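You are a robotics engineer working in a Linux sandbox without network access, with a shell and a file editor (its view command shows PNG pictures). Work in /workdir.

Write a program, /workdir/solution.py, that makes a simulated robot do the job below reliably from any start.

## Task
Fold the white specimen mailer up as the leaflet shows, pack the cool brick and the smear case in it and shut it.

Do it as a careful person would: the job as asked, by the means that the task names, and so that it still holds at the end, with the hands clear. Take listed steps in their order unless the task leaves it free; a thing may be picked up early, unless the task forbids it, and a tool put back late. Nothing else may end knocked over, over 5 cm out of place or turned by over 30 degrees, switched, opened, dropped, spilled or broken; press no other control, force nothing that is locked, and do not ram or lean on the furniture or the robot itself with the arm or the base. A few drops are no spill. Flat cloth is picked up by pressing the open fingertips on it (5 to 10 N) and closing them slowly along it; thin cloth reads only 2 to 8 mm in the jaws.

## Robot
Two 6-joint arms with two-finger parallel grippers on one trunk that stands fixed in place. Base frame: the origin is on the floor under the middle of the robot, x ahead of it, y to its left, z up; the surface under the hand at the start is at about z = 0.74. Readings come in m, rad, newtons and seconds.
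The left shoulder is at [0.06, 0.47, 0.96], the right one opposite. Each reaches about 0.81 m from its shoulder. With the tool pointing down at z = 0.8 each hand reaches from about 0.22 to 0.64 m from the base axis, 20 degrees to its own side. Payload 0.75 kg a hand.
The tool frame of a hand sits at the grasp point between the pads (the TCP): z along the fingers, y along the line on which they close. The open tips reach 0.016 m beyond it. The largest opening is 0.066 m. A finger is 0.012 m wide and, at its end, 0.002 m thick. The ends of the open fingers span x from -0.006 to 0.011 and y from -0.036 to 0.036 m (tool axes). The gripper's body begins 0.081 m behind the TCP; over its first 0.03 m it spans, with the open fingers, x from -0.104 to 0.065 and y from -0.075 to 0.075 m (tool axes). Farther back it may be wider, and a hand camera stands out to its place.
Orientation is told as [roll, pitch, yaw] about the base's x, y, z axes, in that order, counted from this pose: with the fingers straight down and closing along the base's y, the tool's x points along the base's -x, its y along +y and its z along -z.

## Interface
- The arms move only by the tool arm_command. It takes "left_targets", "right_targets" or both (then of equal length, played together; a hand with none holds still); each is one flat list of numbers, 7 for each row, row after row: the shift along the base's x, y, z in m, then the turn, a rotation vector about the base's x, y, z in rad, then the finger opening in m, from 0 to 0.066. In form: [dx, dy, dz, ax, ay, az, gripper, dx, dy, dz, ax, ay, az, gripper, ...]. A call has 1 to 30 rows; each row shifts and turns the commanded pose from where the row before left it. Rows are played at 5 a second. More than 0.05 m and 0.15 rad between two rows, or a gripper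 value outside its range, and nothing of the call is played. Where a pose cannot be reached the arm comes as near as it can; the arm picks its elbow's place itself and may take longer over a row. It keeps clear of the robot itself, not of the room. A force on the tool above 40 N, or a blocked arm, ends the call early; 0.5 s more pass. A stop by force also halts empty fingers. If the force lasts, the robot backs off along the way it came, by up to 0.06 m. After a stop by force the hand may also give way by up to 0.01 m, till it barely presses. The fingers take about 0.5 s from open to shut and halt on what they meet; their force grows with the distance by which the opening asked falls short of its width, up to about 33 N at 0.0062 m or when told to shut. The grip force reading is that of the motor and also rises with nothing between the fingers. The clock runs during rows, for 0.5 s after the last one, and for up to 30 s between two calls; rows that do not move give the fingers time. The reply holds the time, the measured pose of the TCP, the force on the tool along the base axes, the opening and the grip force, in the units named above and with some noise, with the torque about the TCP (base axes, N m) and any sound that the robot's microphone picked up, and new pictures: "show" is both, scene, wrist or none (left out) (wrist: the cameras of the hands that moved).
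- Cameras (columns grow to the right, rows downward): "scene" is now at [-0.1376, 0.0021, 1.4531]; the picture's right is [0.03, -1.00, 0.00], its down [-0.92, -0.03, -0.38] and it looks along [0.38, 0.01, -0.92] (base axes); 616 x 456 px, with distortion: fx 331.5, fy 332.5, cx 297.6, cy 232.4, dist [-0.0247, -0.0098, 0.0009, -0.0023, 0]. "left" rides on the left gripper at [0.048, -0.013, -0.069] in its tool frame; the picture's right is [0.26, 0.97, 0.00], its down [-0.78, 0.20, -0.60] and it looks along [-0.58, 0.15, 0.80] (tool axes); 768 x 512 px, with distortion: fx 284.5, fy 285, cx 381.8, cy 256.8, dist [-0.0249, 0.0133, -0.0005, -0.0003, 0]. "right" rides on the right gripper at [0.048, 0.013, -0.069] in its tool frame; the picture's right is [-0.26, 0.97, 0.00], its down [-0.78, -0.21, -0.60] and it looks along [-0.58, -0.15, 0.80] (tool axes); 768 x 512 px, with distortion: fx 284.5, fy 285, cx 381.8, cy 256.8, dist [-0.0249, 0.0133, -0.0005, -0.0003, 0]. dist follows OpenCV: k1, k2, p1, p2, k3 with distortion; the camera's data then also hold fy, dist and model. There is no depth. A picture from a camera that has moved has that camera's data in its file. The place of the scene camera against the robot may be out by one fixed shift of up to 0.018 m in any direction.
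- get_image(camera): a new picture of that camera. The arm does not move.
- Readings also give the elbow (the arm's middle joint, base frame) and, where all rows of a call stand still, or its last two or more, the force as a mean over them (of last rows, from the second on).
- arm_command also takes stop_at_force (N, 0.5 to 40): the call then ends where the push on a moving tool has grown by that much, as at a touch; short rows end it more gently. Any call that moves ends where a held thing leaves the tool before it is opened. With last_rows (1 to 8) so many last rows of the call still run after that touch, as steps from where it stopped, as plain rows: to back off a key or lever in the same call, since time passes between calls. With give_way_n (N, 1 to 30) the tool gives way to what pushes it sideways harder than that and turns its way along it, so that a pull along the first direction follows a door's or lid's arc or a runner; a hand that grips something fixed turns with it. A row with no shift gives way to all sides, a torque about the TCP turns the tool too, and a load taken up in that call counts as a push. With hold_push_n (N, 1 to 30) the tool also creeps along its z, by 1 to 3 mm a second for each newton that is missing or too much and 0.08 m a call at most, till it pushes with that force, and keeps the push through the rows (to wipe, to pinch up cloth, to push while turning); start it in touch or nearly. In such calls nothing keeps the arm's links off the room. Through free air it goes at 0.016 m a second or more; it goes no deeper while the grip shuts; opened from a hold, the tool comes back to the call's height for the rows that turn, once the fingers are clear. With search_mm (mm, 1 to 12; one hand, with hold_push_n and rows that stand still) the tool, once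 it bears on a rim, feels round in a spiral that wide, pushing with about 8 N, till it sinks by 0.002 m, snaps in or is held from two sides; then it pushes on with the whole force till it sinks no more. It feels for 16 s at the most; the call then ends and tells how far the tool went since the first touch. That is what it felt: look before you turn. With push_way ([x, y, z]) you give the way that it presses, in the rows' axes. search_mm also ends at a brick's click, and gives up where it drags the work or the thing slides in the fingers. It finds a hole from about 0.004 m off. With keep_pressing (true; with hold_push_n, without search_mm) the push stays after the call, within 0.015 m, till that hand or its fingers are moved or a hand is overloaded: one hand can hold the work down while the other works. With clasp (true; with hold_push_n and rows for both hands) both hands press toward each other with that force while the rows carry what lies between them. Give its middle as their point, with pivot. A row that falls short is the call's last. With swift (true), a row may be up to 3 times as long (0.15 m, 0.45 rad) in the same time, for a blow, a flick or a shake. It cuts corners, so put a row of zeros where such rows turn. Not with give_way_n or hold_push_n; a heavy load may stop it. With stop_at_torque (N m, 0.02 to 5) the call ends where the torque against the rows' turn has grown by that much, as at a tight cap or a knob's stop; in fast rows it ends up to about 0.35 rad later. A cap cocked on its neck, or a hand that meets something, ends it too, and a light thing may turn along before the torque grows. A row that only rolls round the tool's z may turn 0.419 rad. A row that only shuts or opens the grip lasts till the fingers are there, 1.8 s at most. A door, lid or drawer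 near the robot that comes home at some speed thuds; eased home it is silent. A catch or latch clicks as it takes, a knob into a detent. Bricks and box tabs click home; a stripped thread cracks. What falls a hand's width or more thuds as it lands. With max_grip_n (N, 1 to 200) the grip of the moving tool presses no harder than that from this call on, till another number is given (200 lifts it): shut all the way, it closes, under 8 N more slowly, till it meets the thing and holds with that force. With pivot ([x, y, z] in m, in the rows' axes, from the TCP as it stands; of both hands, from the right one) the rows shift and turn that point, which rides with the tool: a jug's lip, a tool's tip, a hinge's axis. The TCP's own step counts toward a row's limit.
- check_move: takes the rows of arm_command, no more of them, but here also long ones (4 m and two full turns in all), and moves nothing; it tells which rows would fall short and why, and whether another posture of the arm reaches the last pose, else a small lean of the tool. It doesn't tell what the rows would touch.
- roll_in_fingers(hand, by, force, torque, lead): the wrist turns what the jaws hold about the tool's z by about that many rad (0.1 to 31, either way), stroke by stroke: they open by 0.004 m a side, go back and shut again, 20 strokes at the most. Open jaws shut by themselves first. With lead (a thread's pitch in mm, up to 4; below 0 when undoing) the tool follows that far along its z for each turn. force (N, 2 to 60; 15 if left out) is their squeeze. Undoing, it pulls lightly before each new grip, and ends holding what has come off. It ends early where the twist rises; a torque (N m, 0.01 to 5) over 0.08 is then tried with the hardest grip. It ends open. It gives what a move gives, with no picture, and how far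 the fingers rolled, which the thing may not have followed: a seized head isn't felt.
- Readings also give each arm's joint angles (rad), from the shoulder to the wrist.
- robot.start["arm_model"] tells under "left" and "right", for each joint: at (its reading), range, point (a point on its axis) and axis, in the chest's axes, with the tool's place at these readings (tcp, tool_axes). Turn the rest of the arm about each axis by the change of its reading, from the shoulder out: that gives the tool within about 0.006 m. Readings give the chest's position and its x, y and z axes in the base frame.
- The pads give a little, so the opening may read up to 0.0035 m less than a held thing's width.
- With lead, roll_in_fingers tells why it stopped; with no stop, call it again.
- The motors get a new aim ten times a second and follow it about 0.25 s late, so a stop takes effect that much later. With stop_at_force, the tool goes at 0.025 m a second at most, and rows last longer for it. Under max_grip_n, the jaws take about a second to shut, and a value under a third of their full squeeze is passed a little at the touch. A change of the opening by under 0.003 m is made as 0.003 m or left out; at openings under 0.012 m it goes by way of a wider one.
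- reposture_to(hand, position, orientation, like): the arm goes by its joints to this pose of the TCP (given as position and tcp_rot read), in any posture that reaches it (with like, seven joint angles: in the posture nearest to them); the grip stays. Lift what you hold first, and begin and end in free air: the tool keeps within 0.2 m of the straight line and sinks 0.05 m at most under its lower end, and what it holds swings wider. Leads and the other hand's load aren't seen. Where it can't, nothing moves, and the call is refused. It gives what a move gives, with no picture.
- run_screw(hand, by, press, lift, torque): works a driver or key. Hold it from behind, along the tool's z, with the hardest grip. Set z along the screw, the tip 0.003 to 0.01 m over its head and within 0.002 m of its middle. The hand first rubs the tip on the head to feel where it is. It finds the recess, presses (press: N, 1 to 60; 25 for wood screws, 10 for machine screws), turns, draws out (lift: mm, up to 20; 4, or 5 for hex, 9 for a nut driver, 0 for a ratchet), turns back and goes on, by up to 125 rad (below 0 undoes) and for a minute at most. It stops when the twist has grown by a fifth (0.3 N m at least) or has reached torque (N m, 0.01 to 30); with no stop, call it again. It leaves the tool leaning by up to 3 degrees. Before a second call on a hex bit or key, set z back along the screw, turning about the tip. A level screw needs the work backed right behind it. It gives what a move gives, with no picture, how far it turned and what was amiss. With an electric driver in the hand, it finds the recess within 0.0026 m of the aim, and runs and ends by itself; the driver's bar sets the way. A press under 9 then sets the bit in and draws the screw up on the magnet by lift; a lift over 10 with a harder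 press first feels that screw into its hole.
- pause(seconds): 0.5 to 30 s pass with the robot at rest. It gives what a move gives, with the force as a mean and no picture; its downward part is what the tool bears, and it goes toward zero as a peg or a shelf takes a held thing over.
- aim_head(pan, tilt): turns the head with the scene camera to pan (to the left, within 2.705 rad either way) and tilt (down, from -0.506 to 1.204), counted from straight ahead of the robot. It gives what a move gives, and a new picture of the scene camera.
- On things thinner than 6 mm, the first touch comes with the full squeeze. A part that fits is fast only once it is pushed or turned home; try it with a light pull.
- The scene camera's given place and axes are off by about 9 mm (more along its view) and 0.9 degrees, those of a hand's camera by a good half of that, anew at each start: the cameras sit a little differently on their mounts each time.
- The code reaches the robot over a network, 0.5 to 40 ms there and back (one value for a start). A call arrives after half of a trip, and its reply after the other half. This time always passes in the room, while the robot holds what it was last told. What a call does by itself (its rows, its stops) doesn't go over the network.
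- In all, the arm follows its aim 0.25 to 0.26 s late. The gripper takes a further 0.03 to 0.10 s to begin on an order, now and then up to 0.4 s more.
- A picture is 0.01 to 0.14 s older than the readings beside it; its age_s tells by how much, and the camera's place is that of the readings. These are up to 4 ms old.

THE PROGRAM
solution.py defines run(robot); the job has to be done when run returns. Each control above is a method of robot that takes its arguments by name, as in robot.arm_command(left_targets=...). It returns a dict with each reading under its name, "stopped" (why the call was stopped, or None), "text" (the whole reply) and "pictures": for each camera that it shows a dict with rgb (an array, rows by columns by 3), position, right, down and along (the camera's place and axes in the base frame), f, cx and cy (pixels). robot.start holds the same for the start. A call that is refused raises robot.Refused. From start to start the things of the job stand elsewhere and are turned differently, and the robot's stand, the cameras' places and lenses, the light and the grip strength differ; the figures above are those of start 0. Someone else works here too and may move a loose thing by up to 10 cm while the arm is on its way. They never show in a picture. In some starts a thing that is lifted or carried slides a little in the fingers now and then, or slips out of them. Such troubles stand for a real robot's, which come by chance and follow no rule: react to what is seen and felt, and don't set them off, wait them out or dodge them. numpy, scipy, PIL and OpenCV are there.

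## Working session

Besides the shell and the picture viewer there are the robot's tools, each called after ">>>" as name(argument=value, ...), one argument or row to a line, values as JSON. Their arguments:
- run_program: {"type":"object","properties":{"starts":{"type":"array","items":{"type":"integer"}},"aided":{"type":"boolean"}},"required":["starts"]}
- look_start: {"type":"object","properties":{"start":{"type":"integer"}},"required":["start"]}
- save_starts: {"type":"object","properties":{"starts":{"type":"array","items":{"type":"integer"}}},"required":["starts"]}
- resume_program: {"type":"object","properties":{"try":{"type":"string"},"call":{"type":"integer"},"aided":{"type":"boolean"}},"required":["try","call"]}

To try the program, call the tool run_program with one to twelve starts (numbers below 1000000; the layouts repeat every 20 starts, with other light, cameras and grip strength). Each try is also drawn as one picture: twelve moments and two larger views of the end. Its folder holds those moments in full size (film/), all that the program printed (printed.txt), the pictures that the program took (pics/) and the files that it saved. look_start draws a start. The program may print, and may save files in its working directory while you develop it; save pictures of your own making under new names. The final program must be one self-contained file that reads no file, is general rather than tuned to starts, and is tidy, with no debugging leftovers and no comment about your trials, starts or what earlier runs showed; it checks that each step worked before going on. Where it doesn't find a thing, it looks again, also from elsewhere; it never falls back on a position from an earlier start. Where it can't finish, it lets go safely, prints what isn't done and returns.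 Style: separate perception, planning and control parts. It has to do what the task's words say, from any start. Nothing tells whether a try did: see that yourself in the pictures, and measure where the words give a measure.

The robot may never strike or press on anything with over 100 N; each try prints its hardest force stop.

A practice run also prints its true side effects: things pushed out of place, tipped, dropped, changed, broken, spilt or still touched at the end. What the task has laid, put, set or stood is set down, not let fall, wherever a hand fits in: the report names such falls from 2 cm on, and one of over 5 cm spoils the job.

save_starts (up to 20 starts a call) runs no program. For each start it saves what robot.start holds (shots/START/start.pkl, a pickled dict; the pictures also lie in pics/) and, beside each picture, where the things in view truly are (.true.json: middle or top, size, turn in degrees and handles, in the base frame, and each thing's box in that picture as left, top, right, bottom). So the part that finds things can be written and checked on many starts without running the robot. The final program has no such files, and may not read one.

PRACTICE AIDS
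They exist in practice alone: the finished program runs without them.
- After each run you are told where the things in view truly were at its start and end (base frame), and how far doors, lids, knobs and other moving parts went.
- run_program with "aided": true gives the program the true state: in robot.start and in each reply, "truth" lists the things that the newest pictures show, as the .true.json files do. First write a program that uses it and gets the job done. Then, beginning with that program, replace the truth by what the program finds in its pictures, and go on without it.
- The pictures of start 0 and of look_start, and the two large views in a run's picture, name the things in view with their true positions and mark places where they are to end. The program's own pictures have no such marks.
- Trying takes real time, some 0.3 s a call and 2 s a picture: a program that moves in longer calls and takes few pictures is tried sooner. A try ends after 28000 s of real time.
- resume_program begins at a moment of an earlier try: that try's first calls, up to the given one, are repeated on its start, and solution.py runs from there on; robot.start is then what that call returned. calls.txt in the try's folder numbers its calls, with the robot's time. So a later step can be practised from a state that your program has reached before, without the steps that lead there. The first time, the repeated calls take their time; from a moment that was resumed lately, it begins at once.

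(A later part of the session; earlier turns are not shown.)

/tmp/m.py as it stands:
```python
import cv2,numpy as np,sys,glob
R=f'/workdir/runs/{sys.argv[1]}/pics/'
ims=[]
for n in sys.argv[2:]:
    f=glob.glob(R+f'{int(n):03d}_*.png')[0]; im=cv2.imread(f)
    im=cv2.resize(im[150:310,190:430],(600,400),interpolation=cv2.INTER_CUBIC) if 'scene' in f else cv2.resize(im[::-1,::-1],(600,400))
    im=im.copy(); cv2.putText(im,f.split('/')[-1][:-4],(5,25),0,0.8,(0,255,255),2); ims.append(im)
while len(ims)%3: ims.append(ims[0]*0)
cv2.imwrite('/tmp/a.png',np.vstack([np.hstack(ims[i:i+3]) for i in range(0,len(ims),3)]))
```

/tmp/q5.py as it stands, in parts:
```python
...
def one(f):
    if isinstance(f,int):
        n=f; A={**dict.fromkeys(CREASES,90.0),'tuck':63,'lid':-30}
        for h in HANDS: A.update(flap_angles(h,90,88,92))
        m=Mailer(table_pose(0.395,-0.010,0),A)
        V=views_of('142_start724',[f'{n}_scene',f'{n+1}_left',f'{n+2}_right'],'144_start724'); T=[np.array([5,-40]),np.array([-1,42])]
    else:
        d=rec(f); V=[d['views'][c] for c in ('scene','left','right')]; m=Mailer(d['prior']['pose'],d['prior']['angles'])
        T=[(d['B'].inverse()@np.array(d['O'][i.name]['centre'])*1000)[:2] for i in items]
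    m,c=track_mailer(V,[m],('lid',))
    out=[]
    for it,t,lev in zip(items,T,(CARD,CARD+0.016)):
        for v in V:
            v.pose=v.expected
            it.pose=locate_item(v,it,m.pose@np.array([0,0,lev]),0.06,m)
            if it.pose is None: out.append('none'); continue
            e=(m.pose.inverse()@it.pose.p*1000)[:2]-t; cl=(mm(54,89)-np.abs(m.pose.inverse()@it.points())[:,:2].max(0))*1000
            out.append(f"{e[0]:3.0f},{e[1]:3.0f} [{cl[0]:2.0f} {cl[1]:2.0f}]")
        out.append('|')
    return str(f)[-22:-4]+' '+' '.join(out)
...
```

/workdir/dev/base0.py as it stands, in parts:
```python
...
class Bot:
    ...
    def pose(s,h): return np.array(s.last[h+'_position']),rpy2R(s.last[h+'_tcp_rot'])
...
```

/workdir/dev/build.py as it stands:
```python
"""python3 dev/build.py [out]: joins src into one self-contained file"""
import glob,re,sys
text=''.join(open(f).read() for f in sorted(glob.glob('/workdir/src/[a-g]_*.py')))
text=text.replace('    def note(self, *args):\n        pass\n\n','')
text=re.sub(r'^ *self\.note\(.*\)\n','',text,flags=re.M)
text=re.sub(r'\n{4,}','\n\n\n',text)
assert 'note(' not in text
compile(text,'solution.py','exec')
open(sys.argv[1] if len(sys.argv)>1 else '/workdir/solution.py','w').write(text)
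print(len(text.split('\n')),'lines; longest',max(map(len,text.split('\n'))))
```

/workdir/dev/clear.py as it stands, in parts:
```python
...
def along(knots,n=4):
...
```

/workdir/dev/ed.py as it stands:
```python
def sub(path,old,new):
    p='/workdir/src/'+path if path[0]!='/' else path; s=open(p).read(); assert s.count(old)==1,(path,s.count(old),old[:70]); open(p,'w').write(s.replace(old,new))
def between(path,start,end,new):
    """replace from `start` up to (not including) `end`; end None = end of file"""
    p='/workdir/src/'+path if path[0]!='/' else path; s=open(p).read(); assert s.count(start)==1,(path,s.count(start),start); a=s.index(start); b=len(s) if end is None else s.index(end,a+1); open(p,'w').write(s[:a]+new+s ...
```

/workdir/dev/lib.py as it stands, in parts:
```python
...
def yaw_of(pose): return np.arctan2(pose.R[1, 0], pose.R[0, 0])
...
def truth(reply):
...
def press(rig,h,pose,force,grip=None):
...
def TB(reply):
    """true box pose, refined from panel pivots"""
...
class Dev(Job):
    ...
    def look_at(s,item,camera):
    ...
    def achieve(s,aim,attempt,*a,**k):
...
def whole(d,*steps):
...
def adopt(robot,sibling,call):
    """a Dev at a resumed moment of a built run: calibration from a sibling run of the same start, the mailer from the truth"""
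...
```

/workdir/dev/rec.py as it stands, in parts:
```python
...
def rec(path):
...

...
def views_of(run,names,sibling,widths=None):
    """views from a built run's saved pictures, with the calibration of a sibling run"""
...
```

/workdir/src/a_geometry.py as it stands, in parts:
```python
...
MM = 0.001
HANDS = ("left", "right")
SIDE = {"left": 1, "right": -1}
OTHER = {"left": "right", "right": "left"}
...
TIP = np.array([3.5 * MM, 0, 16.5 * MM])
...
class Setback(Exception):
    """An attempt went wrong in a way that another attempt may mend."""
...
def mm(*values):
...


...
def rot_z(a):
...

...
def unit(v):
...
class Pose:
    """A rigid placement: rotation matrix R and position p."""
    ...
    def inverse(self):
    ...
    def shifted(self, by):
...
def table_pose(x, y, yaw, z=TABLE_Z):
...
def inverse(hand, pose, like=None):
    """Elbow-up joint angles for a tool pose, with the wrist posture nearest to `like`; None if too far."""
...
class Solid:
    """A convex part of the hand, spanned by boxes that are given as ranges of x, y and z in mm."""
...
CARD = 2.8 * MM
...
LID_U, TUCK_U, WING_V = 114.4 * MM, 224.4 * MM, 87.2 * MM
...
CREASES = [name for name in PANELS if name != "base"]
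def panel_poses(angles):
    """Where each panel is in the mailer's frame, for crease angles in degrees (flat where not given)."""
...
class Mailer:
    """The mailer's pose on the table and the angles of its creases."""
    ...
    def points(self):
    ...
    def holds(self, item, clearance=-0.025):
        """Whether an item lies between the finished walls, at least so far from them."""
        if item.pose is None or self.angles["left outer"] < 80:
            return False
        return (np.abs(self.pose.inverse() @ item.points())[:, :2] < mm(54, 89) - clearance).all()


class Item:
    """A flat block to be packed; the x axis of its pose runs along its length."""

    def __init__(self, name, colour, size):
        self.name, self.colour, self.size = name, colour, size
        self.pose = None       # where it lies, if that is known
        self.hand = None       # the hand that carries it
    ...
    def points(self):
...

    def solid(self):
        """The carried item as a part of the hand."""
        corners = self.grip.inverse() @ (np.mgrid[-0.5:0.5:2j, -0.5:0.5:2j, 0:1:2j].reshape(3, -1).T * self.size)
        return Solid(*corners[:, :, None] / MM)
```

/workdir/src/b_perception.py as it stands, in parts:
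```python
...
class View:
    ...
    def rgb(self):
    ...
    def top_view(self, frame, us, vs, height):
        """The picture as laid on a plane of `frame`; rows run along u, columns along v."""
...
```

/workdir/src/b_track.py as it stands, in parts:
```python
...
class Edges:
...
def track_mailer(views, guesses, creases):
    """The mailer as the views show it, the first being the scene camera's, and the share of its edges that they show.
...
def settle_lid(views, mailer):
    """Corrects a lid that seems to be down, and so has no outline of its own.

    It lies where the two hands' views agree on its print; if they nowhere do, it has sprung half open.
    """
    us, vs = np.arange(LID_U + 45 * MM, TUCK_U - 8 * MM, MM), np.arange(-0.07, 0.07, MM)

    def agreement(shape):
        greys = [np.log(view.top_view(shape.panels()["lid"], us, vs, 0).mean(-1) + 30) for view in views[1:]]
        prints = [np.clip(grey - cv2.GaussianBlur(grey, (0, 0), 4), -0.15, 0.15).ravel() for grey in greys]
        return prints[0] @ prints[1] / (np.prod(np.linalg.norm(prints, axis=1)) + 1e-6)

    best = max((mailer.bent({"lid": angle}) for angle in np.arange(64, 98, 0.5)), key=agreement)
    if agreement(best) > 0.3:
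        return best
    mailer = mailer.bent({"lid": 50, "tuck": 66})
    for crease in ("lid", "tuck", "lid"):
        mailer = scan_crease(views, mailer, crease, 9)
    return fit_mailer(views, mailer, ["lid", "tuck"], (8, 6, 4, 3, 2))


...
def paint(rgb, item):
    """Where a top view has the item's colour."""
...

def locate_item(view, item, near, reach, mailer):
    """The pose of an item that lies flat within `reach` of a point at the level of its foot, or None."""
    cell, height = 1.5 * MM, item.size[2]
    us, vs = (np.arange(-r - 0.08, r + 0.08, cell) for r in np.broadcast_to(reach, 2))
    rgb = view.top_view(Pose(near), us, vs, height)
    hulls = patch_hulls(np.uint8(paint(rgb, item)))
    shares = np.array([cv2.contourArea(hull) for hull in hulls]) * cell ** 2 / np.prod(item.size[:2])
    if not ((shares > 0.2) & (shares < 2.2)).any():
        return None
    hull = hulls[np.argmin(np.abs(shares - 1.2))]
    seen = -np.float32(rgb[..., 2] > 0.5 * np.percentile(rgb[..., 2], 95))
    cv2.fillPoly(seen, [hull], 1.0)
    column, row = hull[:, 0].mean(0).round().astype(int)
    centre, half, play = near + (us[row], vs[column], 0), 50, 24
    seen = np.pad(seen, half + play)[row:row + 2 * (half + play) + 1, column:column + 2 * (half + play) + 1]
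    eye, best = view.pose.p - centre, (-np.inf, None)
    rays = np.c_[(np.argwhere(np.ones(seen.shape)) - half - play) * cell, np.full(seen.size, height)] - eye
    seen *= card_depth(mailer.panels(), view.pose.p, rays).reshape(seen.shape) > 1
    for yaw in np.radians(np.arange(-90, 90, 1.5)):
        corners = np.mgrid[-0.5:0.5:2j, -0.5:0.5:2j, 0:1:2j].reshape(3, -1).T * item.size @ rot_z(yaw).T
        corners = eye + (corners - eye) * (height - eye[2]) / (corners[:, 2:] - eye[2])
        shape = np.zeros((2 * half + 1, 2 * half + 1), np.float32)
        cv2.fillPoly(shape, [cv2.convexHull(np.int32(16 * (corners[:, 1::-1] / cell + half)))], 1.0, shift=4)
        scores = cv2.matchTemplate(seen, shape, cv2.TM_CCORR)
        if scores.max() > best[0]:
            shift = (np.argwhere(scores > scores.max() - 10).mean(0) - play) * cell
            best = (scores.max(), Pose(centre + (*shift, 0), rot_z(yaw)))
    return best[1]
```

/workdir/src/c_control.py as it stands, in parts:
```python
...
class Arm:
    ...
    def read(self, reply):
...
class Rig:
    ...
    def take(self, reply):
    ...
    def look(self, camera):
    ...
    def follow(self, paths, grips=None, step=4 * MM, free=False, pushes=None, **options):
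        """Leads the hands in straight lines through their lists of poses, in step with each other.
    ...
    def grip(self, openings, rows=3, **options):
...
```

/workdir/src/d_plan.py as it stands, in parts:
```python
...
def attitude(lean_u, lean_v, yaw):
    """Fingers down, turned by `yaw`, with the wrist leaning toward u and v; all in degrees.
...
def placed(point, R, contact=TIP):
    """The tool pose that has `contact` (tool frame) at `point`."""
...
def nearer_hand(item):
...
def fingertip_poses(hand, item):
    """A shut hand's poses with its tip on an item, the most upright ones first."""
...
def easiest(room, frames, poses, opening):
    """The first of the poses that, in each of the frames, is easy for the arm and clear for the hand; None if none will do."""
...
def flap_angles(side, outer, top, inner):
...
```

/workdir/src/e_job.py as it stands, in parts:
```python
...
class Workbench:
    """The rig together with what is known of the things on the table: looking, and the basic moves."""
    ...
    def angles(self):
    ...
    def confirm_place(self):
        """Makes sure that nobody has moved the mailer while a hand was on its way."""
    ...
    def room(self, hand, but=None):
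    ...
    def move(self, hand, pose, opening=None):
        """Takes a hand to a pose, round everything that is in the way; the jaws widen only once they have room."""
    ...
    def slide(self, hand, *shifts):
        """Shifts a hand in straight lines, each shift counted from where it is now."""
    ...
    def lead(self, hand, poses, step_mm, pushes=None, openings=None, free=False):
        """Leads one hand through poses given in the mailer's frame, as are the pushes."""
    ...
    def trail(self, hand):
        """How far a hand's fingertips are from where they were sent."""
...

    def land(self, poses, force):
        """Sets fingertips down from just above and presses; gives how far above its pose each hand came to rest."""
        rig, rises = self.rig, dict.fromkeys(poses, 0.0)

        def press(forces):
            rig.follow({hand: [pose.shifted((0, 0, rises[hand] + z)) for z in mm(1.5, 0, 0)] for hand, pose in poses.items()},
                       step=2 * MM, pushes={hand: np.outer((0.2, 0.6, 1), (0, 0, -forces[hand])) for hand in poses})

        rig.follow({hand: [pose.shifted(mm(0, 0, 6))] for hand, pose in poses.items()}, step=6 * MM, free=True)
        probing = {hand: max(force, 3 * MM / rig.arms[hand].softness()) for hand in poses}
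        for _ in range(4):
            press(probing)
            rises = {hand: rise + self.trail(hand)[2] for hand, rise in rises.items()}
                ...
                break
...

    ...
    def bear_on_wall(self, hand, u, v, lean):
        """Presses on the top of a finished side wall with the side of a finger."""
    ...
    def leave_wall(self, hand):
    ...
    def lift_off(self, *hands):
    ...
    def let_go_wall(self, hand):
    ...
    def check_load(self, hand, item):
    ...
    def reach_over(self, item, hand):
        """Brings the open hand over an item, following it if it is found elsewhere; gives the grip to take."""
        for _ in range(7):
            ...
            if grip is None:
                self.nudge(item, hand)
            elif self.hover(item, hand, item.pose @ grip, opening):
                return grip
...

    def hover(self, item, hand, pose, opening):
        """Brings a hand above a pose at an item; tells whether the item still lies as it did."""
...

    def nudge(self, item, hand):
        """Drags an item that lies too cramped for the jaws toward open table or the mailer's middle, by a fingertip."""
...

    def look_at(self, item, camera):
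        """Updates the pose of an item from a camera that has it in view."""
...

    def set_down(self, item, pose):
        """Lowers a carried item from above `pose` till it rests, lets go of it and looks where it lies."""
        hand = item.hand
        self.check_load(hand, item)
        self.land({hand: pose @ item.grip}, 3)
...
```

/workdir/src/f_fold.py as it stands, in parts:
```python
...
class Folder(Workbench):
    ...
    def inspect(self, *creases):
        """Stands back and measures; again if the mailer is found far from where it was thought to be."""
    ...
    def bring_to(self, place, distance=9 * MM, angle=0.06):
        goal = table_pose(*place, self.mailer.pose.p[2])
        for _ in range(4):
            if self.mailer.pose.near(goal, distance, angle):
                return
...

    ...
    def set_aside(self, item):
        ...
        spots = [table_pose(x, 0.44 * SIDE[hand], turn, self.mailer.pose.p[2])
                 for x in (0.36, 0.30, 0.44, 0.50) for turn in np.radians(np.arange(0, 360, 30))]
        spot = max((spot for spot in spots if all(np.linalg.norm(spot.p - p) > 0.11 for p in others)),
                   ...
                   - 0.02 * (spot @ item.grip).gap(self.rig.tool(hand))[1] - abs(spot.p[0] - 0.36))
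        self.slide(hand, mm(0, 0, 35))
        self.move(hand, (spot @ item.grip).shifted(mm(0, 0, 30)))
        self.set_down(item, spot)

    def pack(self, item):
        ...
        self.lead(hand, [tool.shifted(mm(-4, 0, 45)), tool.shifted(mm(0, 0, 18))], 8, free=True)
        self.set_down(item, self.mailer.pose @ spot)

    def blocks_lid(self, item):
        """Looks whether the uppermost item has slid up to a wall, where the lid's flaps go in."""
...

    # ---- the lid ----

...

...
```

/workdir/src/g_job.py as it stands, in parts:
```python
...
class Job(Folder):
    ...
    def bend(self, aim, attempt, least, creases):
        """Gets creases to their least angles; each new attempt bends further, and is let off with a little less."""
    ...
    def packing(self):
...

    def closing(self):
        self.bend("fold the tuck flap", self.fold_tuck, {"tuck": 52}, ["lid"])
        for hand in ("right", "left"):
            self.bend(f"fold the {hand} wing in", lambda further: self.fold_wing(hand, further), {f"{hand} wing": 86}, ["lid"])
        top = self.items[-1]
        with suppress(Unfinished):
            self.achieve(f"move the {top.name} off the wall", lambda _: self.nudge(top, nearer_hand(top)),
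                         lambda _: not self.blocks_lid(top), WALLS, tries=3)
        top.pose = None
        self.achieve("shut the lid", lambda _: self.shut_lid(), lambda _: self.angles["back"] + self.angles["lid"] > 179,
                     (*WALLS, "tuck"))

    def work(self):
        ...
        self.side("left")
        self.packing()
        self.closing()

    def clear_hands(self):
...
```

```bash
cd /workdir; python3 - <<'E'
exec(open('dev/ed.py').read())
sub('b_track.py','''    It lies where the two hands' views agree on its print; if they nowhere do, it has sprung half open.
    """
    us, vs = np.arange(LID_U + 45 * MM,''','''    It lies where the two hands' views agree on its print; if they nowhere do, it has sprung half open.
    Lines that run from side to side agree at any height, so they are filtered out.
    """
    us, vs = np.arange(LID_U + 5 * MM,''')
sub('b_track.py','''        prints = [np.clip(grey - cv2.GaussianBlur(grey, (0, 0), 4), -0.15, 0.15).ravel() for grey in greys]
''','''        blurs = [[cv2.GaussianBlur(grey, (0, 0), across, sigmaY=1.5) for across in (0.5, 4)] for grey in greys]
        prints = [np.clip(fine - coarse, -0.15, 0.15).ravel() for fine, coarse in blurs]
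''')
sub('b_track.py','if agreement(best) > 0.3:','if agreement(best) > 0.25:')
E
cat > /tmp/q6.py <<'E'
exec(open('/workdir/dev/rec.py').read())
items=Workbench(None).items
A={**dict.fromkeys(CREASES,90.0),'tuck':63,'lid':-30}
for h in HANDS: A.update(flap_angles(h,90,88,92))
m=Mailer(table_pose(0.395,-0.010,0),A); n=591
V=views_of('142_start724',[f'{n}_scene',f'{n+1}_left',f'{n+2}_right'],'144_start724')
m,c=track_mailer(V,[m],('lid',)); it=items[1]; ims=[]
p=locate_item(V[1],it,m.pose@mm(0,0,18.8),0.06,m); print(m.pose.inverse()@p.p*1000,np.degrees(yaw_of(p)))
for n in (596,603,610):
    v,=views_of('142_start724',[f'{n}_left'],'144_start724',{'left':0})
    q=locate_item(v,it,p.p,0.1,m); print(m.pose.inverse()@q.p*1000,np.degrees(yaw_of(q)), 'eye',m.pose.inverse()@v.pose.p*1000)
    us=np.arange(-.18,.18,0.00075); rgb=v.top_view(Pose(p.p),us,us,0.016); im=np.uint8(rgb[...,::-1]).copy(); im[paint(rgb,it)]=(255,0,255); ims.append(im[::-1,::-1])
cv2.imwrite('/tmp/a.png',np.hstack(ims))
E
python3 /tmp/q6.py
```

```text
[-3.46 47.5  18.8 ] -85.5
[ 2.22 22.   18.8 ] 61.50000000000001 eye [ 30.78 117.33 186.73]
[ 1.77 22.   18.8 ] 61.50000000000001 eye [ 32.89 116.95 187.65]
[-0.06 19.86 18.8 ] 58.5 eye [ 31.92 118.81 187.19]
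```

View /tmp/a.png

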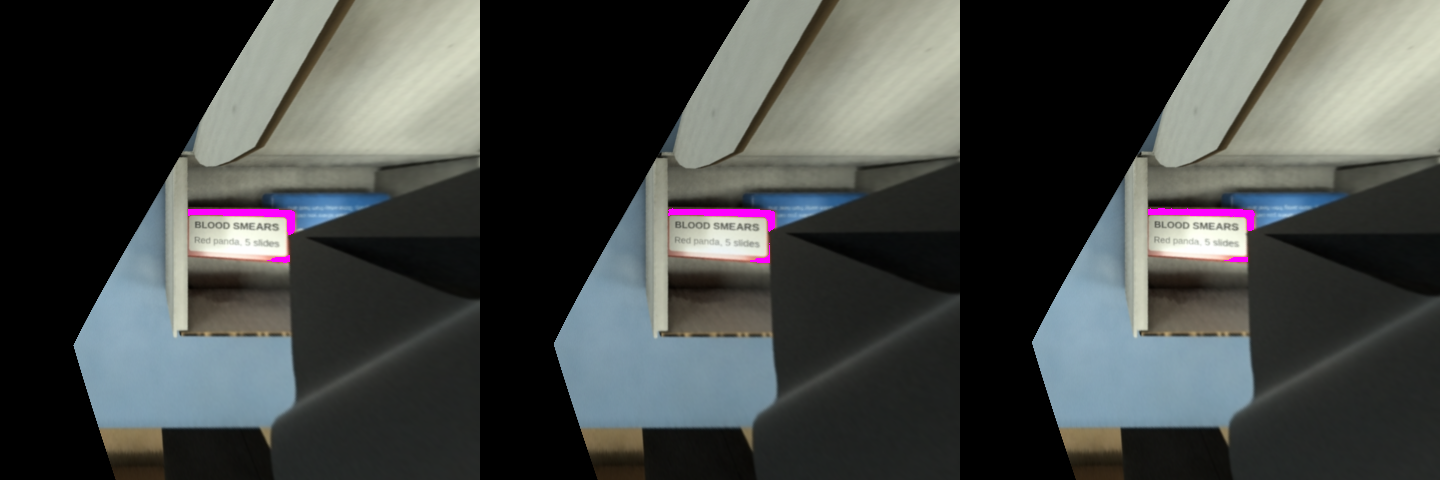

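```bash
cd /workdir; python3 - <<'E'
exec(open('dev/ed.py').read())
sub('b_track.py','''def locate_item(view, item, near, reach, mailer):
    """The pose of an item that lies flat within `reach` of a point at the level of its foot, or None."""
''','''def locate_item(view, item, near, reach, mailer, covers=()):
    """The pose of an item that lies flat within `reach` of a point at the level of its foot, or None.

    The mailer and the items in `covers` may hide a part of it.
    """
''')
sub('b_track.py','''    for yaw in np.radians(np.arange(-90, 90, 1.5)):
        corners = np.mgrid[-0.5:0.5:2j, -0.5:0.5:2j, 0:1:2j].reshape(3, -1).T * item.size @ rot_z(yaw).T
        corners = eye + (corners - eye) * (height - eye[2]) / (corners[:, 2:] - eye[2])
        shape = np.zeros((2 * half + 1, 2 * half + 1), np.float32)
        cv2.fillPoly(shape, [cv2.convexHull(np.int32(16 * (corners[:, 1::-1] / cell + half)))], 1.0, shift=4)
''','''
    def draw_block(image, corners, value):
        corners = eye + (corners - eye) * (height - eye[2]) / (corners[:, 2:] - eye[2])
        cv2.fillPoly(image, [cv2.convexHull(np.int32(16 * (corners[:, 1::-1] / cell + len(image) // 2)))], value, shift=4)

    for cover in covers:
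        draw_block(seen, cover.pose @ cover.corners() - centre, 0.0)
    for yaw in np.radians(np.arange(-90, 90, 1.5)):
        shape = np.zeros((2 * half + 1, 2 * half + 1), np.float32)
        draw_block(shape, item.corners() @ rot_z(yaw).T, 1.0)
''')
sub('a_geometry.py','''    def solid(self):
        """The carried item as a part of the hand."""
        corners = self.grip.inverse() @ (np.mgrid[-0.5:0.5:2j, -0.5:0.5:2j, 0:1:2j].reshape(3, -1).T * self.size)
        return Solid(*corners[:, :, None] / MM)''','''    def corners(self):
        return np.mgrid[-0.5:0.5:2j, -0.5:0.5:2j, 0:1:2j].reshape(3, -1).T * self.size

    def solid(self):
        """The carried item as a part of the hand."""
        return Solid(*(self.grip.inverse() @ self.corners())[:, :, None] / MM)''')
s=open('/tmp/q5.py').read()
s=s.replace("for it,t,lev in zip(items,T,(CARD,CARD+0.016)):\n        for v in V:","for it,t,lev in list(zip(items,T,(CARD,CARD+0.016)))[::-1]:\n        for v in V[1:]:").replace("0.06,m)","0.06,m,items[1:] if it is items[0] else ())")
open('/tmp/q5.py','w').write(s)
E
time OMP_NUM_THREADS=1 OPENBLAS_NUM_THREADS=1 python3 /tmp/q5.py; grep -n "def toward" -A6 src/a_geometry.py; grep -n "class Room" -A50 src/d_plan.py
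```

```text
  -4,  2 [25  1]  -4,  0 [24  3] |   1,-33 [18 -36]  -2,  1 [20 -2] |
  -4,  6 [25 -3]  -4,  2 [25  1] |  -0,-24 [23 -25]  -0,  1 [22 -1] |
  -3,  6 [26 -2]  -4,  1 [25  2] |   2,-25 [20 -27]  -0,  0 [22 -1] |
094_start201/m_624  -1, -1 [31 41]  -1, -2 [31 40] |   3, -0 [23 34]   2,  0 [26 36] |
094_start207/m_649   0, -1 [29 45]   0, -1 [30 45] |   4, -4 [21 30]   1,  0 [22 34] |
094_start208/m_626   0, -1 [31 41]   2,  1 [28 38] | none   3,  3 [20 32] |
094_start210/m_602  -1,  1 [32 43]  -0, -2 [31 45] |   4, -3 [23 33]   3,  2 [23 37] |
094_start212/m_585   1, -1 [30 44]  -1, -3 [29 42] |   2, -2 [25 32]   1, -2 [26 32] |
094_start213/m_622   1,  1 [31 42]   0, -1 [30 43] | none   1,  1 [22 36] |
094_start215/m_612   1, -1 [34 46]   0, -2 [33 46] |   4, -5 [23 32]   1,  0 [21 35] |
094_start216/m_576   0,  1 [33 42]   0,  2 [33 41] |   4, -2 [24 38]   4,  5 [22 32] |
132_start513/m_622   0, -0 [32 46]  -0, -2 [29 45] |   2, -5 [26 33]   3,  3 [23 35] |
132_start514/m_544   1,  0 [31 46]   1,  0 [31 46] |   5, -6 [24 30]   2,  1 [23 35] |
132_start515/m_592   0,  1 [34 46]  -0, -0 [34 47] |   4, -3 [23 34]   3, -1 [23 36] |
140_start600/m_601   0, -0 [31 45]  -1, -2 [31 44] |   3, -3 [26 32]   1,  2 [27 37] |
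140_start601/m_590  -0,  1 [32 46]   1, -1 [31 46] |   4, -2 [22 34]   4,  0 [24 38] |
140_start602/m_582   0,  1 [32 45]  -1, -1 [33 47] |   5, -5 [22 31]   2,  5 [21 35] |
140_start603/m_620   1, -1 [33 47]   0, -2 [32 46] |   1, -1 [27 35]   1,  2 [23 36] |
140_start604/m_575  -0,  1 [33 44]  -0,  0 [33 45] |   3, -1 [26 36]   1,  1 [20 36] |
140_start605/m_640  -0, -0 [33 46]  -0, -3 [33 44] |   3, -4 [23 32]   3,  2 [24 38] |
140_start606/m_586   1, -0 [30 44]   1,  2 [29 41] |   4, -2 [23 33]   3,  2 [20 35] |
140_start607/m_607  -0, -1 [30 44]  -2, -1 [32 45] |   5, -4 [22 32]   4,  9 [24 33] |
140_start608/m_610  -0,  0 [32 42]   0, -2 [31 44] |   3, -3 [27 35]   3,  3 [21 34] |
140_start609/m_592  -0, -0 [31 45]  -0, -1 [33 45] |   5, -4 [21 30]   4,  6 [21 36] |
140_start610/m_596  -1,  2 [34 41]   1,  1 [32 42] | none   2,  2 [22 37] |
140_start611/m_601   1,  0 [34 46]   0, -2 [33 44] |   5, -4 [24 32]   0,  1 [22 34] |
95:    def toward(self, other, share):
96-        turn = vec_rot(other.R @ self.R.T)
97-        return Pose(self.p + share * (other.p - self.p), rot_vec(share * turn) @ self.R)
98-
99-    def gap(self, other):
100-        """Distance and angle to another pose."""
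101-        return np.linalg.norm(other.p - self.p), np.linalg.norm(vec_rot(other.R @ self.R.T))
186:class Room:
187-    """What a hand and its load must keep clear of: the furniture, the given points, and the other hand."""
188-
189-    def __init__(self, hand, points, other_joints, other_opening, load=None):
190-        self.hand = hand
191-        self.carried = [load.solid()] if load else []
192-        other = hand_skin(OTHER[hand], forward(OTHER[hand], other_joints), other_opening)
193-        self.points = np.vstack([points, other])
194-        self.margins = np.r_[np.full(len(points), CARD / 2), np.full(len(other), 12 * MM)]
195-
196-    def gap(self, q, opening):
197-        tool, joints, _ = arm_chain(self.hand, q)
198-        solids = hand_solids(self.hand, round(opening / MM)) + self.carried
199-        x, _, z = (tool @ np.vstack([solid.skin for solid in solids])).T
200-        leaflet = (LEAFLET_FOOT - x) * np.cos(LEAFLET_LEAN) + (z - TABLE_Z) * np.sin(LEAFLET_LEAN)
201-        gaps = [z.min() - TABLE_Z, np.maximum(x - PLATFORM_FRONT, z - PLATFORM_TOP).min(),
202-                np.maximum(leaflet, z - LEAFLET_TOP).min()]
203-        elbow, forearm = joints[2], joints[3] - joints[2]
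204-        along = np.clip((self.points - elbow) @ forearm / FOREARM ** 2, 0, 1)
205-        gaps.append(np.linalg.norm(self.points - elbow - along[:, None] * forearm, axis=1).min() - FOREARM_RADIUS)
206-        local = tool.inverse() @ self.points
207-        near = np.linalg.norm(local - (0, 0, -0.1), axis=1) < 0.19
208-        if near.any():
209-            gaps += [(solid.distances(local[near]) - self.margins[near]).min() for solid in solids]
210-        return min(gaps)
211-
212-
213-def joint_line(start, end):
214-    """Joint angles from `start` (left out) to `end`, one row apart."""
215-    count = 1 + int(np.max(np.abs(end - start) / (0.05, 0.06, 0.08, 0.12, 0.1, 0.12)))
216-    return list(np.linspace(start, end, count + 1)[1:])
217-
218-
219-def plan_transit(room, start, end, opening):
220-    """The shortest of several joint paths from `start` to `end` that keeps well clear of everything."""
221-    hand = room.hand
222-
223-    def escapes(q):
224-        pose = forward(hand, q)
225-        shifts = [(0, 0, rise) for rise in (0.04, 0.09, 0.16)]
226-        shifts += [-back * pose.R[:, 2] for back in (0.05, 0.11)]
227-        shifts += [(-back, SIDE[hand] * out, rise) for back in (0, 0.05) for out, rise in ((0.08, 0.08), (0.15, 0.14))]
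228-        found = [inverse(hand, pose.shifted(shift)) for shift in shifts]
229-        return [[]] + [[via] for via in found if via is not None and joint_margin(via) > 0.08 and via[4] > 0.2]
230-
231-    ends = [(forward(hand, q).p, room.gap(q, opening)) for q in (start, end)]
232-    known = {}
233-
234-    def spare(a, b):
235-        """By how much the line from a to b has more room than is asked for; less is asked near the path's ends."""
236-        key = a.tobytes() + b.tobytes()
real	0m25.183s
user	0m48.888s
sys	0m0.368s
```

```bash
cd /workdir; python3 - <<'E'
exec(open('dev/ed.py').read())
sub('a_geometry.py','''< mm(54, 89) - clearance).all()
''','''< mm(54, 89) - clearance).all()

    def is_blocked_by(self, item):
        """Whether a packed item lies at the front wall or a side wall, where the lid's flaps go in."""
        if not self.holds(item):
            return False
        u, v, _ = (self.pose.inverse() @ item.points()).T
        return u.min() < -44 * MM or np.abs(v).max() > 77 * MM
''')
sub('e_job.py','''    def land(self, poses, force):''','''    def land(self, poses, force, probes=4):''')
sub('e_job.py','''        for _ in range(4):
            press(probing)''','''        for _ in range(probes):
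            press(probing)''')
s=open('src/e_job.py').read()
a=s.index('    def nudge(self'); b=s.index('    def look_at(self')
s=s[:a]+'''    def fingertip_on(self, item, hand):
        touch = easiest(self.room(hand, but=item), [Pose()], fingertip_poses(hand, item), 0.0)
        if touch is None:
            item.pose = None
            raise Setback(f"the {hand} hand cannot get at the {item.name}")
        return touch

    def nudge(self, item, hand, touch, farthest=0.06):
        """Drags an item toward open table or the mailer's middle, by a fingertip that starts above `touch`."""
        goal = self.mailer.pose @ self.stack_top if self.mailer.holds(item) else (0.38, 0.4 * SIDE[hand], 0)
        way = unit((goal - item.pose.p) * (1, 1, 0))
        shift = min(farthest, (goal - item.pose.p) @ way) * way
        self.land({hand: touch}, 5, probes=7)
        self.rig.follow({hand: [self.rig.goal(hand).shifted(shift)]}, step=5 * MM, pushes={hand: 2 * way - (0, 0, 5)})
        item.pose = item.pose.shifted(shift)
        self.lift_off(hand)

'''+s[b:]
open('src/e_job.py','w').write(s)
sub('e_job.py','''        """Brings the open hand over an item, following it if it is found elsewhere; gives the grip to take."""''',
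'''        """Brings the open hand over an item and gives the grip to take.

        An item that is found elsewhere is followed, and one that lies too cramped for the jaws is nudged.
        """''')
sub('e_job.py','''                self.nudge(item, hand)
''','''                touch = self.fingertip_on(item, hand)
                if self.hover(item, hand, touch, 0.0):
                    self.nudge(item, hand, touch)
''')
sub('e_job.py','''    def set_down(self, item, pose):
        """Lowers a carried item from above `pose` till it rests, lets go of it and looks where it lies."""
        hand = item.hand
''','''    def set_down(self, item, hand, pose):
        """Lowers a carried item from above `pose` till it rests, lets go of it and looks where it lies."""
''')
sub('f_fold.py','''        self.slide(hand, mm(0, 0, 35))
        self.move(hand, (spot @ item.grip).shifted(mm(0, 0, 30)))
        self.set_down(item, spot)''','''        self.slide(hand, mm(0, 0, 35))
        self.check_load(hand, item)
        self.move(hand, (spot @ item.grip).shifted(mm(0, 0, 30)))
        self.set_down(item, hand, spot)''')
sub('f_fold.py','for x in (0.36, 0.30, 0.44, 0.50) for turn','for x in (0.36, 0.30, 0.44, 0.50, 0.27) for turn')
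sub('f_fold.py','self.set_down(item, self.mailer.pose @ spot)','self.set_down(item, hand, self.mailer.pose @ spot)')
s=open('src/f_fold.py').read()
a=s.index('    def blocks_lid(self'); b=s.index('    # ---- the lid')
s=s[:a]+'''    def load_blocks_lid(self):
        """Finds the packed items from the top down, each by the view that puts it nearer the middle."""
        views, foot, covers = [self.rig.look(hand) for hand in HANDS], self.mailer.pose @ self.stack_top, []
        for item in reversed(self.items):
            foot = foot - (0, 0, item.size[2])
            poses = [locate_item(view, item, foot, 0.06, self.mailer, covers) for view in views]
            item.pose = min(filter(None, poses), key=lambda pose: np.linalg.norm(pose.p - foot), default=None)
            if item.pose is not None:
                covers.append(item)
        return any(map(self.mailer.is_blocked_by, self.items))

    def centre_load(self):
        """Draws the uppermost item that blocks the lid off the wall; a lower one just far enough, as others ride on it."""
        item = next(filter(self.mailer.is_blocked_by, reversed(self.items)))
        hand = nearer_hand(item)
        touch = self.fingertip_on(item, hand)
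        self.move(hand, touch.shifted(mm(0, 0, 25)), 0.0)
        self.confirm_place()
        self.nudge(item, hand, touch, 0.06 if item is self.items[-1] else 0.022)

'''+s[b:]
open('src/f_fold.py','w').write(s)
sub('g_job.py','''        top = self.items[-1]
        with suppress(Unfinished):
            self.achieve(f"move the {top.name} off the wall", lambda _: self.nudge(top, nearer_hand(top)),
                         lambda _: not self.blocks_lid(top), WALLS, tries=3)
        top.pose = None
''','''
    def closing(self):
        with suppress(Unfinished):
            self.achieve("move the load off the walls", lambda _: self.centre_load(), lambda _: not self.load_blocks_lid(),
                         WALLS, tries=6)
        for item in self.items:
            item.pose = None
''')
sub('g_job.py','''    def closing(self):
        self.bend("fold the tuck''','''    def lid_flaps(self):
        self.bend("fold the tuck''')
sub('g_job.py','''        self.packing()
        self.closing()''','''        self.packing()
        self.lid_flaps()
        self.closing()''')
E
cat > solution.py <<'E'
exec(open('/workdir/dev/lib.py').read())
def run(robot):
    d=adopt(robot,'144_start724',518); rig=d.rig
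    for h in HANDS:
        d.angles.update(flap_angles(h,90,88,92)); d.angles.update({f'{h} front ear':90,f'{h} back ear':90})
    d.stack_top=mm(0,0,34.8); rig.arms['left'].grip=0.0
    R = attitude(0, -90, 0); lid=panel_poses(d.angles)['lid']
    pad=lambda v,z,o: lid @ placed(mm(178, -v, z), R, TIP + (0, np.sign(R[2, 1]) * o * MM / 2, 0))
    k=[(36, 45, 48), (45, 61, 66), (45, 61, 66), (150, 61, 66)]
    d.lead('right',[pad(*r) for r in k],8,openings=[r[2]*MM for r in k],free=True)
    d.angles['right wing']=91; d.last_seen=dict(d.angles)
    d.let_go_wall('left'); d.inspect('lid','right wing')
    f=d.load_blocks_lid
    def g():
        r=f(); a,O=truth(rig.robot.last); B=TB(rig.robot.last)
        for it in d.items:
            print('\n ',it.name,it.pose and (d.B.inverse()@it.pose.p*1000).round(),'true',*([(B.inverse()@np.array(O[it.name]['centre'])*1000).round(),O[it.name].get('yaw'),O[it.name].get('tilt')] if it.name in O else []),end='')
        return r
    d.load_blocks_lid=g
    whole(d,d.lid_flaps,d.closing)
E
cp solution.py dev/t724.py
```

```text
(no output)
```

>>> resume_program(
  try="142_start724",
  call=518,
  aided=true,
)

```text
start 724: the program ran to its end; ended at 1530 s after 160 calls; force stops 1, the hardest at 45 N; side effects: none; picture: runs/145_start724/film.png
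truly, at the start (base frame, m): white specimen mailer middle [0.327, 0.024, 0.741], turned -105.0 degrees; cool brick middle [0.434, 0.419, 0.748], turned -84.0 degrees; white specimen mailer inside top [0.33, 0.023, 0.743], turned -105.0 degrees; smear case middle [0.369, -0.388, 0.748], turned 101.0 degrees; white specimen mailer left outer wall middle [0.361, 0.147, 0.741], turned to -0.0 degrees (shut 90.0, open 0.0); white specimen mailer left wall top middle [0.369, 0.178, 0.741], turned to 0.0 degrees (shut 90.0, open 0.0); white specimen mailer left front ear middle [0.277, 0.162, 0.741], turned to -0.0 degrees (shut 90.0, open 0.0); white specimen mailer right outer wall middle [0.293, -0.099, 0.741], turned to -0.0 degrees (shut 90.0, open 0.0); white specimen mailer right back ear middle [0.376, -0.114, 0.741], turned to 0.0 degrees (shut 90.0, open 0.0); white specimen mailer right wall top middle [0.284, -0.13, 0.741], turned to 0.0 degrees (shut 90.0, open 0.0); white specimen mailer left inner wall middle [0.378, 0.209, 0.741], turned to 0.0 degrees (shut 90.0, open 0.0); white specimen mailer right inner wall middle [0.275, -0.16, 0.741], turned to 0.0 degrees (shut 90.0, open 0.0); white specimen mailer left back ear middle [0.44, 0.117, 0.741], turned to 0.0 degrees (shut 90.0, open 0.0); white specimen mailer front wall middle [0.244, 0.047, 0.741], turned to 0.0 degrees (shut 90.0, open 0.0); white specimen mailer right front ear middle [0.213, -0.069, 0.741], turned to -0.0 degrees (shut 90.0, open 0.0); white specimen mailer right lid wing middle [0.462, -0.126, 0.741], turned to 0.0 degrees (shut 90.0, open 0.0)
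truly, at the end (base frame, m): white specimen mailer middle [0.393, 0.0, 0.741], turned -91.0 degrees; white specimen mailer left wall top middle [0.395, 0.095, 0.799], turned to 93.0 degrees (shut 90.0, open 0.0); white specimen mailer right wall top middle [0.391, -0.095, 0.8], turned to 86.8 degrees (shut 90.0, open 0.0); white specimen mailer left front ear middle [0.364, 0.096, 0.769], turned to 89.5 degrees (shut 90.0, open 0.0); white specimen mailer left outer wall middle [0.396, 0.098, 0.771], turned to 89.6 degrees (shut 90.0, open 0.0); white specimen mailer right outer wall middle [0.391, -0.099, 0.771], turned to 89.6 degrees (shut 90.0, open 0.0); white specimen mailer left inner wall middle [0.395, 0.092, 0.771], turned to 87.4 degrees (shut 90.0, open 0.0); white specimen mailer left lid wing middle [0.396, 0.088, 0.776], turned to 87.8 degrees (shut 90.0, open 0.0); white specimen mailer right inner wall middle [0.391, -0.092, 0.771], turned to 93.0 degrees (shut 90.0, open 0.0); white specimen mailer right lid wing middle [0.392, -0.087, 0.776], turned to 90.4 degrees (shut 90.0, open 0.0)
truly, parts that move: white specimen mailer left outer wall turns from 90 (shut) to 0 (open) degrees: -0 at the start, -0 to 89.7 on the way, 89.6 at the end; white specimen mailer left wall top turns from 90 (shut) to 0 (open) degrees: 0 at the start, 0 to 94 on the way, 93 at the end; white specimen mailer left front ear turns from 90 (shut) to 0 (open) degrees: -0 at the start, -0 to 89.5 on the way, 89.5 at the end; white specimen mailer right outer wall turns from 90 (shut) to 0 (open) degrees: -0 at the start, -0 to 90.5 on the way, 89.6 at the end; white specimen mailer right back ear turns from 90 (shut) to 0 (open) degrees: 0 at the start, 0 to 89.5 on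 the way, 89.5 at the end; white specimen mailer right wall top turns from 90 (shut) to 0 (open) degrees: 0 at the start, 0 to 92.3 on the way, 86.8 at the end; white specimen mailer left inner wall turns from 90 (shut) to 0 (open) degrees: 0 at the start, 0 to 87.4 on the way, 87.4 at the end; white specimen mailer right inner wall turns from 90 (shut) to 0 (open) degrees: 0 at the start, 0 to 93.1 on the way, 93 at the end
{'front': 89.5, 'back': 90.1, 'lid': -31.4, 'tuck': 63.5, 'LFE': 89.5, 'LBE': 89.5, 'LW': 0.0, 'LO': 89.6, 'LT': 94.0, 'LI': 86.4, 'RFE': 0.0, 'RBE': 0.0, 'RW': 158.7, 'RO': 0.0, 'RT': 91.9, 'RI': 0.0}
 #530 392 -4 1° lid=-33 RW=90;
@530 fold left wing in: #557 392 -2 1° lid=-35 LW=91;
  cool brick [  3. -39.   3.] true [  6. -39.  11.] 90.0 0
  smear case [-6. 42. 19.] true [-1. 44. 20.] -90.0 13
@559 move load off walls: z -6.6, <565 stopped in row 9 (left hand): the force on the tool passed its limit at 45 N (the readings are from after the stop)>Setback while trying to move the load off the walls: stopped in row 9 (left hand): the force on the tool passed its limit at 45 N (the readings are from after the stop)
 #570 392 -8 1° front=89 back=91 lid=-36;
  cool brick [  2. -39.   3.] true [  3. -41.  11.] 91.0 0
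  smear case [-5. 36. 19.] true [-2. 35. 21.] -89.0 14
@572 move load off walls AGAIN: z -7.0, #583 393 -16 1° front=89 back=91 lid=-35;
  cool brick [  5. -41.   3.] true [  5. -41.  11.] 91.0 0
  smear case [-1. 35. 19.] true [ 3. 35. 21.] -89.0 14
@585 move load off walls AGAIN: z -6.2, #596 393 -21 1° front=89 back=91 lid=-35;
  cool brick [  6. -36.   3.] true [  6. -40.  11.] 91.0 0
  smear case [-3. 24. 19.] true [ 0. 25. 23.] -90.0 17
@598 move load off walls AGAIN: z 0.8, #608 393 -21 1° front=89 back=91 lid=-35;
  cool brick [  6. -13.   3.] true [  5. -18.  11.] 91.0 0
  smear case [-4. 45. 19.] true [-1. 47. 23.] -89.0 17
@610 move load off walls AGAIN: z -3.2, #621 394 -45 1° front=89 back=91 lid=-34;
  cool brick [ 13. -35.   3.] true [ 13. -39.  11.] 91.0 0
  smear case [ 4. 22. 19.] true [ 6. 26. 23.] -89.0 17
@623 move load off walls AGAIN: z 0.7, #634 394 -45 1° front=89 back=91 lid=-36;
  cool brick [10. -7.  3.] true [  8. -17.  11.] 91.0 0
  smear case [-0. 45. 19.] true [ 2. 47. 24.] -89.0 18
@636 shut lid: #649 394 0 -0°; z -0.5, #676 394 3 -1° front=89 back=92 lid=90 tuck=86;
DONE
```

```bash
cd /workdir; python3 - <<'E'
exec(open('dev/ed.py').read())
sub('e_job.py','''        shift = min(farthest, (goal - item.pose.p) @ way) * way
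        self.land({hand: touch}, 5, probes=7)
        self.rig.follow({hand: [self.rig.goal(hand).shifted(shift)]}, step=5 * MM, pushes={hand: 2 * way - (0, 0, 5)})
        item.pose = item.pose.shifted(shift)
''','''        distance = min(farthest, (goal - item.pose.p) @ way)
        strokes = int(distance / (8 * MM)) + 1
        self.land({hand: touch}, 5, probes=7)
        for _ in range(strokes):
            stroke = distance / strokes * way + self.trail(hand) * (0, 0, 1)
            self.rig.follow({hand: [self.rig.goal(hand).shifted(stroke)]}, pushes={hand: 2 * way - (0, 0, 5)})
        item.pose = item.pose.shifted(distance * way)
''')
s=open('src/f_fold.py').read()
a=s.index('    def centre_load(self'); b=s.index('    # ---- the lid')
s=s[:a]+'''    def centre_load(self):
        """Draws the lowest item that blocks the lid off the wall; an upper one not far, as it takes the lower along."""
        item = next(filter(self.mailer.is_blocked_by, self.items))
        hand = "left" if item.pose.p[1] > self.mailer.pose.p[1] else "right"
        self.bear_on_wall(OTHER[hand], -5, 90.5, 75)
        touch = self.fingertip_on(item, hand)
        self.move(hand, touch.shifted(mm(0, 0, 25)), 0.0)
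        self.nudge(item, hand, touch, 0.06 if item is self.items[0] else 0.022)
        self.leave_wall(OTHER[hand])

'''+s[b:]
open('src/f_fold.py','w').write(s)
E
```

```text
(no output)
```

>>> resume_program(
  try="142_start724",
  call=518,
  aided=true,
)

```text
start 724: the program ran to its end; ended at 1456 s after 112 calls; force stops 0; side effects: none; picture: runs/146_start724/film.png
truly, at the start (base frame, m): white specimen mailer middle [0.327, 0.024, 0.741], turned -105.0 degrees; cool brick middle [0.434, 0.419, 0.748], turned -84.0 degrees; white specimen mailer inside top [0.33, 0.023, 0.743], turned -105.0 degrees; smear case middle [0.369, -0.388, 0.748], turned 101.0 degrees; white specimen mailer left outer wall middle [0.361, 0.147, 0.741], turned to -0.0 degrees (shut 90.0, open 0.0); white specimen mailer left wall top middle [0.369, 0.178, 0.741], turned to 0.0 degrees (shut 90.0, open 0.0); white specimen mailer left front ear middle [0.277, 0.162, 0.741], turned to -0.0 degrees (shut 90.0, open 0.0); white specimen mailer right outer wall middle [0.293, -0.099, 0.741], turned to -0.0 degrees (shut 90.0, open 0.0); white specimen mailer right back ear middle [0.376, -0.114, 0.741], turned to 0.0 degrees (shut 90.0, open 0.0); white specimen mailer right wall top middle [0.284, -0.13, 0.741], turned to 0.0 degrees (shut 90.0, open 0.0); white specimen mailer left inner wall middle [0.378, 0.209, 0.741], turned to 0.0 degrees (shut 90.0, open 0.0); white specimen mailer right inner wall middle [0.275, -0.16, 0.741], turned to 0.0 degrees (shut 90.0, open 0.0); white specimen mailer left back ear middle [0.44, 0.117, 0.741], turned to 0.0 degrees (shut 90.0, open 0.0); white specimen mailer front wall middle [0.244, 0.047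, 0.741], turned to 0.0 degrees (shut 90.0, open 0.0); white specimen mailer right front ear middle [0.213, -0.069, 0.741], turned to -0.0 degrees (shut 90.0, open 0.0); white specimen mailer right lid wing middle [0.462, -0.126, 0.741], turned to 0.0 degrees (shut 90.0, open 0.0)
truly, at the end (base frame, m): white specimen mailer middle [0.391, -0.005, 0.741], turned -90.0 degrees; white specimen mailer right wall top middle [0.392, -0.1, 0.799], turned to 91.5 degrees (shut 90.0, open 0.0); white specimen mailer left wall top middle [0.39, 0.09, 0.799], turned to 92.6 degrees (shut 90.0, open 0.0); white specimen mailer right outer wall middle [0.392, -0.104, 0.771], turned to 89.5 degrees (shut 90.0, open 0.0); white specimen mailer left front ear middle [0.358, 0.09, 0.77], turned to 89.5 degrees (shut 90.0, open 0.0); white specimen mailer left outer wall middle [0.39, 0.093, 0.771], turned to 89.5 degrees (shut 90.0, open 0.0); white specimen mailer right inner wall middle [0.392, -0.097, 0.771], turned to 87.8 degrees (shut 90.0, open 0.0); white specimen mailer right lid wing middle [0.392, -0.092, 0.776], turned to 90.8 degrees (shut 90.0, open 0.0); white specimen mailer left inner wall middle [0.39, 0.086, 0.771], turned to 86.7 degrees (shut 90.0, open 0.0); white specimen mailer left lid wing middle [0.391, 0.081, 0.776], turned to 93.6 degrees (shut 90.0, open 0.0)
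truly, parts that move: white specimen mailer left outer wall turns from 90 (shut) to 0 (open) degrees: -0 at the start, -0 to 90.4 on the way, 89.5 at the end; white specimen mailer left wall top turns from 90 (shut) to 0 (open) degrees: 0 at the start, 0 to 94 on the way, 92.6 at the end; white specimen mailer left front ear turns from 90 (shut) to 0 (open) degrees: -0 at the start, -0 to 90 on the way, 89.5 at the end; white specimen mailer right outer wall turns from 90 (shut) to 0 (open) degrees: -0 at the start, -0 to 90.4 on the way, 89.5 at the end; white specimen mailer right back ear turns from 90 (shut) to 0 (open) degrees: 0 at the start, 0 to 0 on the way, 0 at the end; white specimen mailer right wall top turns from 90 (shut) to 0 (open) degrees: 0 at the start, 0 to 92.8 on the way, 91.5 at the end; white specimen mailer left inner wall turns from 90 (shut) to 0 (open) degrees: 0 at the start, 0 to 86.7 on the way, 86.7 at the end; white specimen mailer right inner wall turns from 90 (shut) to 0 (open) degrees: 0 at the start, 0 to 88.3 on the way, 87.8 at the end
{'front': 89.5, 'back': 90.1, 'lid': -31.4, 'tuck': 63.5, 'LFE': 89.5, 'LBE': 89.5, 'LW': 0.0, 'LO': 89.6, 'LT': 94.0, 'LI': 86.4, 'RFE': 0.0, 'RBE': 0.0, 'RW': 158.7, 'RO': 0.0, 'RT': 91.9, 'RI': 0.0}
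 #530 392 -4 0° lid=-34 RW=90;
@530 fold left wing in: #557 391 -3 1° lid=-35 LW=92;
  cool brick [  5. -39.   3.] true [  6. -36.  11.] 90.0 0
  smear case [-4. 45. 19.] true [-0. 46. 20.] -90.0 13
@559 move load off walls: z -1.0, z 0.9, #579 391 -3 1° front=89 back=91 lid=-36;
  cool brick [6. 2. 3.] true [ 3. -1. 11.] 90.0 0
  smear case [ 0. 39. 19.] true [-2. 49. 29.] -90.0 26
@581 move load off walls AGAIN: z -0.6, z 0.7, #599 391 -3 1° front=90 back=91 lid=-36;
  cool brick [5. 2. 3.] true [ 4. -3. 11.] 91.0 0
  smear case [-0. 25. 19.] true [ 0. 23. 28.] -90.0 0
@601 shut lid: z -0.5, #628 391 -2 1° front=89 back=92 lid=90 tuck=86;
DONE
```

```bash
cd /workdir; python3 - <<'E'
exec(open('dev/ed.py').read())
sub('a_geometry.py','np.abs(v).max() > 77 * MM','np.abs(v).max() > 75 * MM')
sub('f_fold.py','else 0.022)','else 0.02)')
E
python3 dev/build.py; cp -r src snaps/s088; cp solution.py snaps/solution_146.py
cat runs/142_start725/pics/494_left.json | tr -d ' \n' | cut -c1-600; echo; awk 'NR>=450 && NR<=490' runs/142_start725/calls.txt | awk '{printf "%s:%s%s ", $1,$2,($4=="get_image"?"i":$4=="pause"?"p":"")}'; echo; for r in 142_start729 142_start726 141_start717; do ls runs/$r/pics/*.png | xargs -n1 basename | sed 's/.png//;s/_scene/s/;s/_left/l/;s/_right/r/' | tail -62 | head -42| tr '\n' ' '; echo; done; python3 /tmp/m.py 142_start725 494 505 507
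```

```text
2509 lines; longest 131
{"position":[0.3999,0.523,0.897],"right":[0.9551,-0.2876,-0.0713],"down":[-0.1326,-0.6304,0.7648],"along":[-0.2649,-0.7211,-0.6403],"f":284.5,"cx":381.8,"cy":256.8,"fy":285.0,"dist":[-0.0249,0.0133,-0.0005,-0.0003,0],"model":"radial","age_s":0.048}

450:1109.2i 451:1109.2i 452:1109.3i 453:1119.4 454:1119.4i 455:1121.4 456:1123.3 457:1124.3 458:1125.4 459:1127.3 460:1131.7 461:1131.7i 462:1131.7i 463:1131.7i 464:1139.3 465:1139.4i 466:1140.8 467:1140.8i 468:1142.9 469:1144.8 470:1146.6 471:1148.7 472:1148.7i 473:1148.7i 474:1154.1 475:1154.1i 476:1156.5 477:1157.7 478:1159.2 479:1160.3 480:1162.4 481:1162.4i 482:1165.7 483:1165.7i 484:1165.7i 485:1165.8i 486:1173.6 487:1173.7i 488:1175.7 489:1177.6 490:1180.0 
403s 404l 405r 407s 421s 422l 423r 425s 452s 453l 454r 456s 465s 466l 467r 469l 475s 476l 477r 480s 482l 488s 489r 491s 498l 500s 501l 502r 504r 511s 512l 513r 516s 518r 524s 525l 527s 533r 535s 536l 537r 539s 
416s 430s 431l 432r 434s 448s 449l 450r 452s 460s 461l 462r 464s 490s 491l 492r 494s 503s 504l 505r 507l 512s 513r 515s 521l 523s 524l 525r 527r 534s 535l 536r 539s 541r 547s 548l 550s 556r 558s 559l 560r 562s 
408s 409l 410r 412s 426s 427l 428r 430s 444s 445l 446r 448s 474s 475l 476r 478s 487s 488l 489r 491l 496s 497l 498r 501s 503l 505l 511s 512r 515s 521l 523s 524l 525r 527r 532s 533l 535s 541r 543s 544l 545r 547s 
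```

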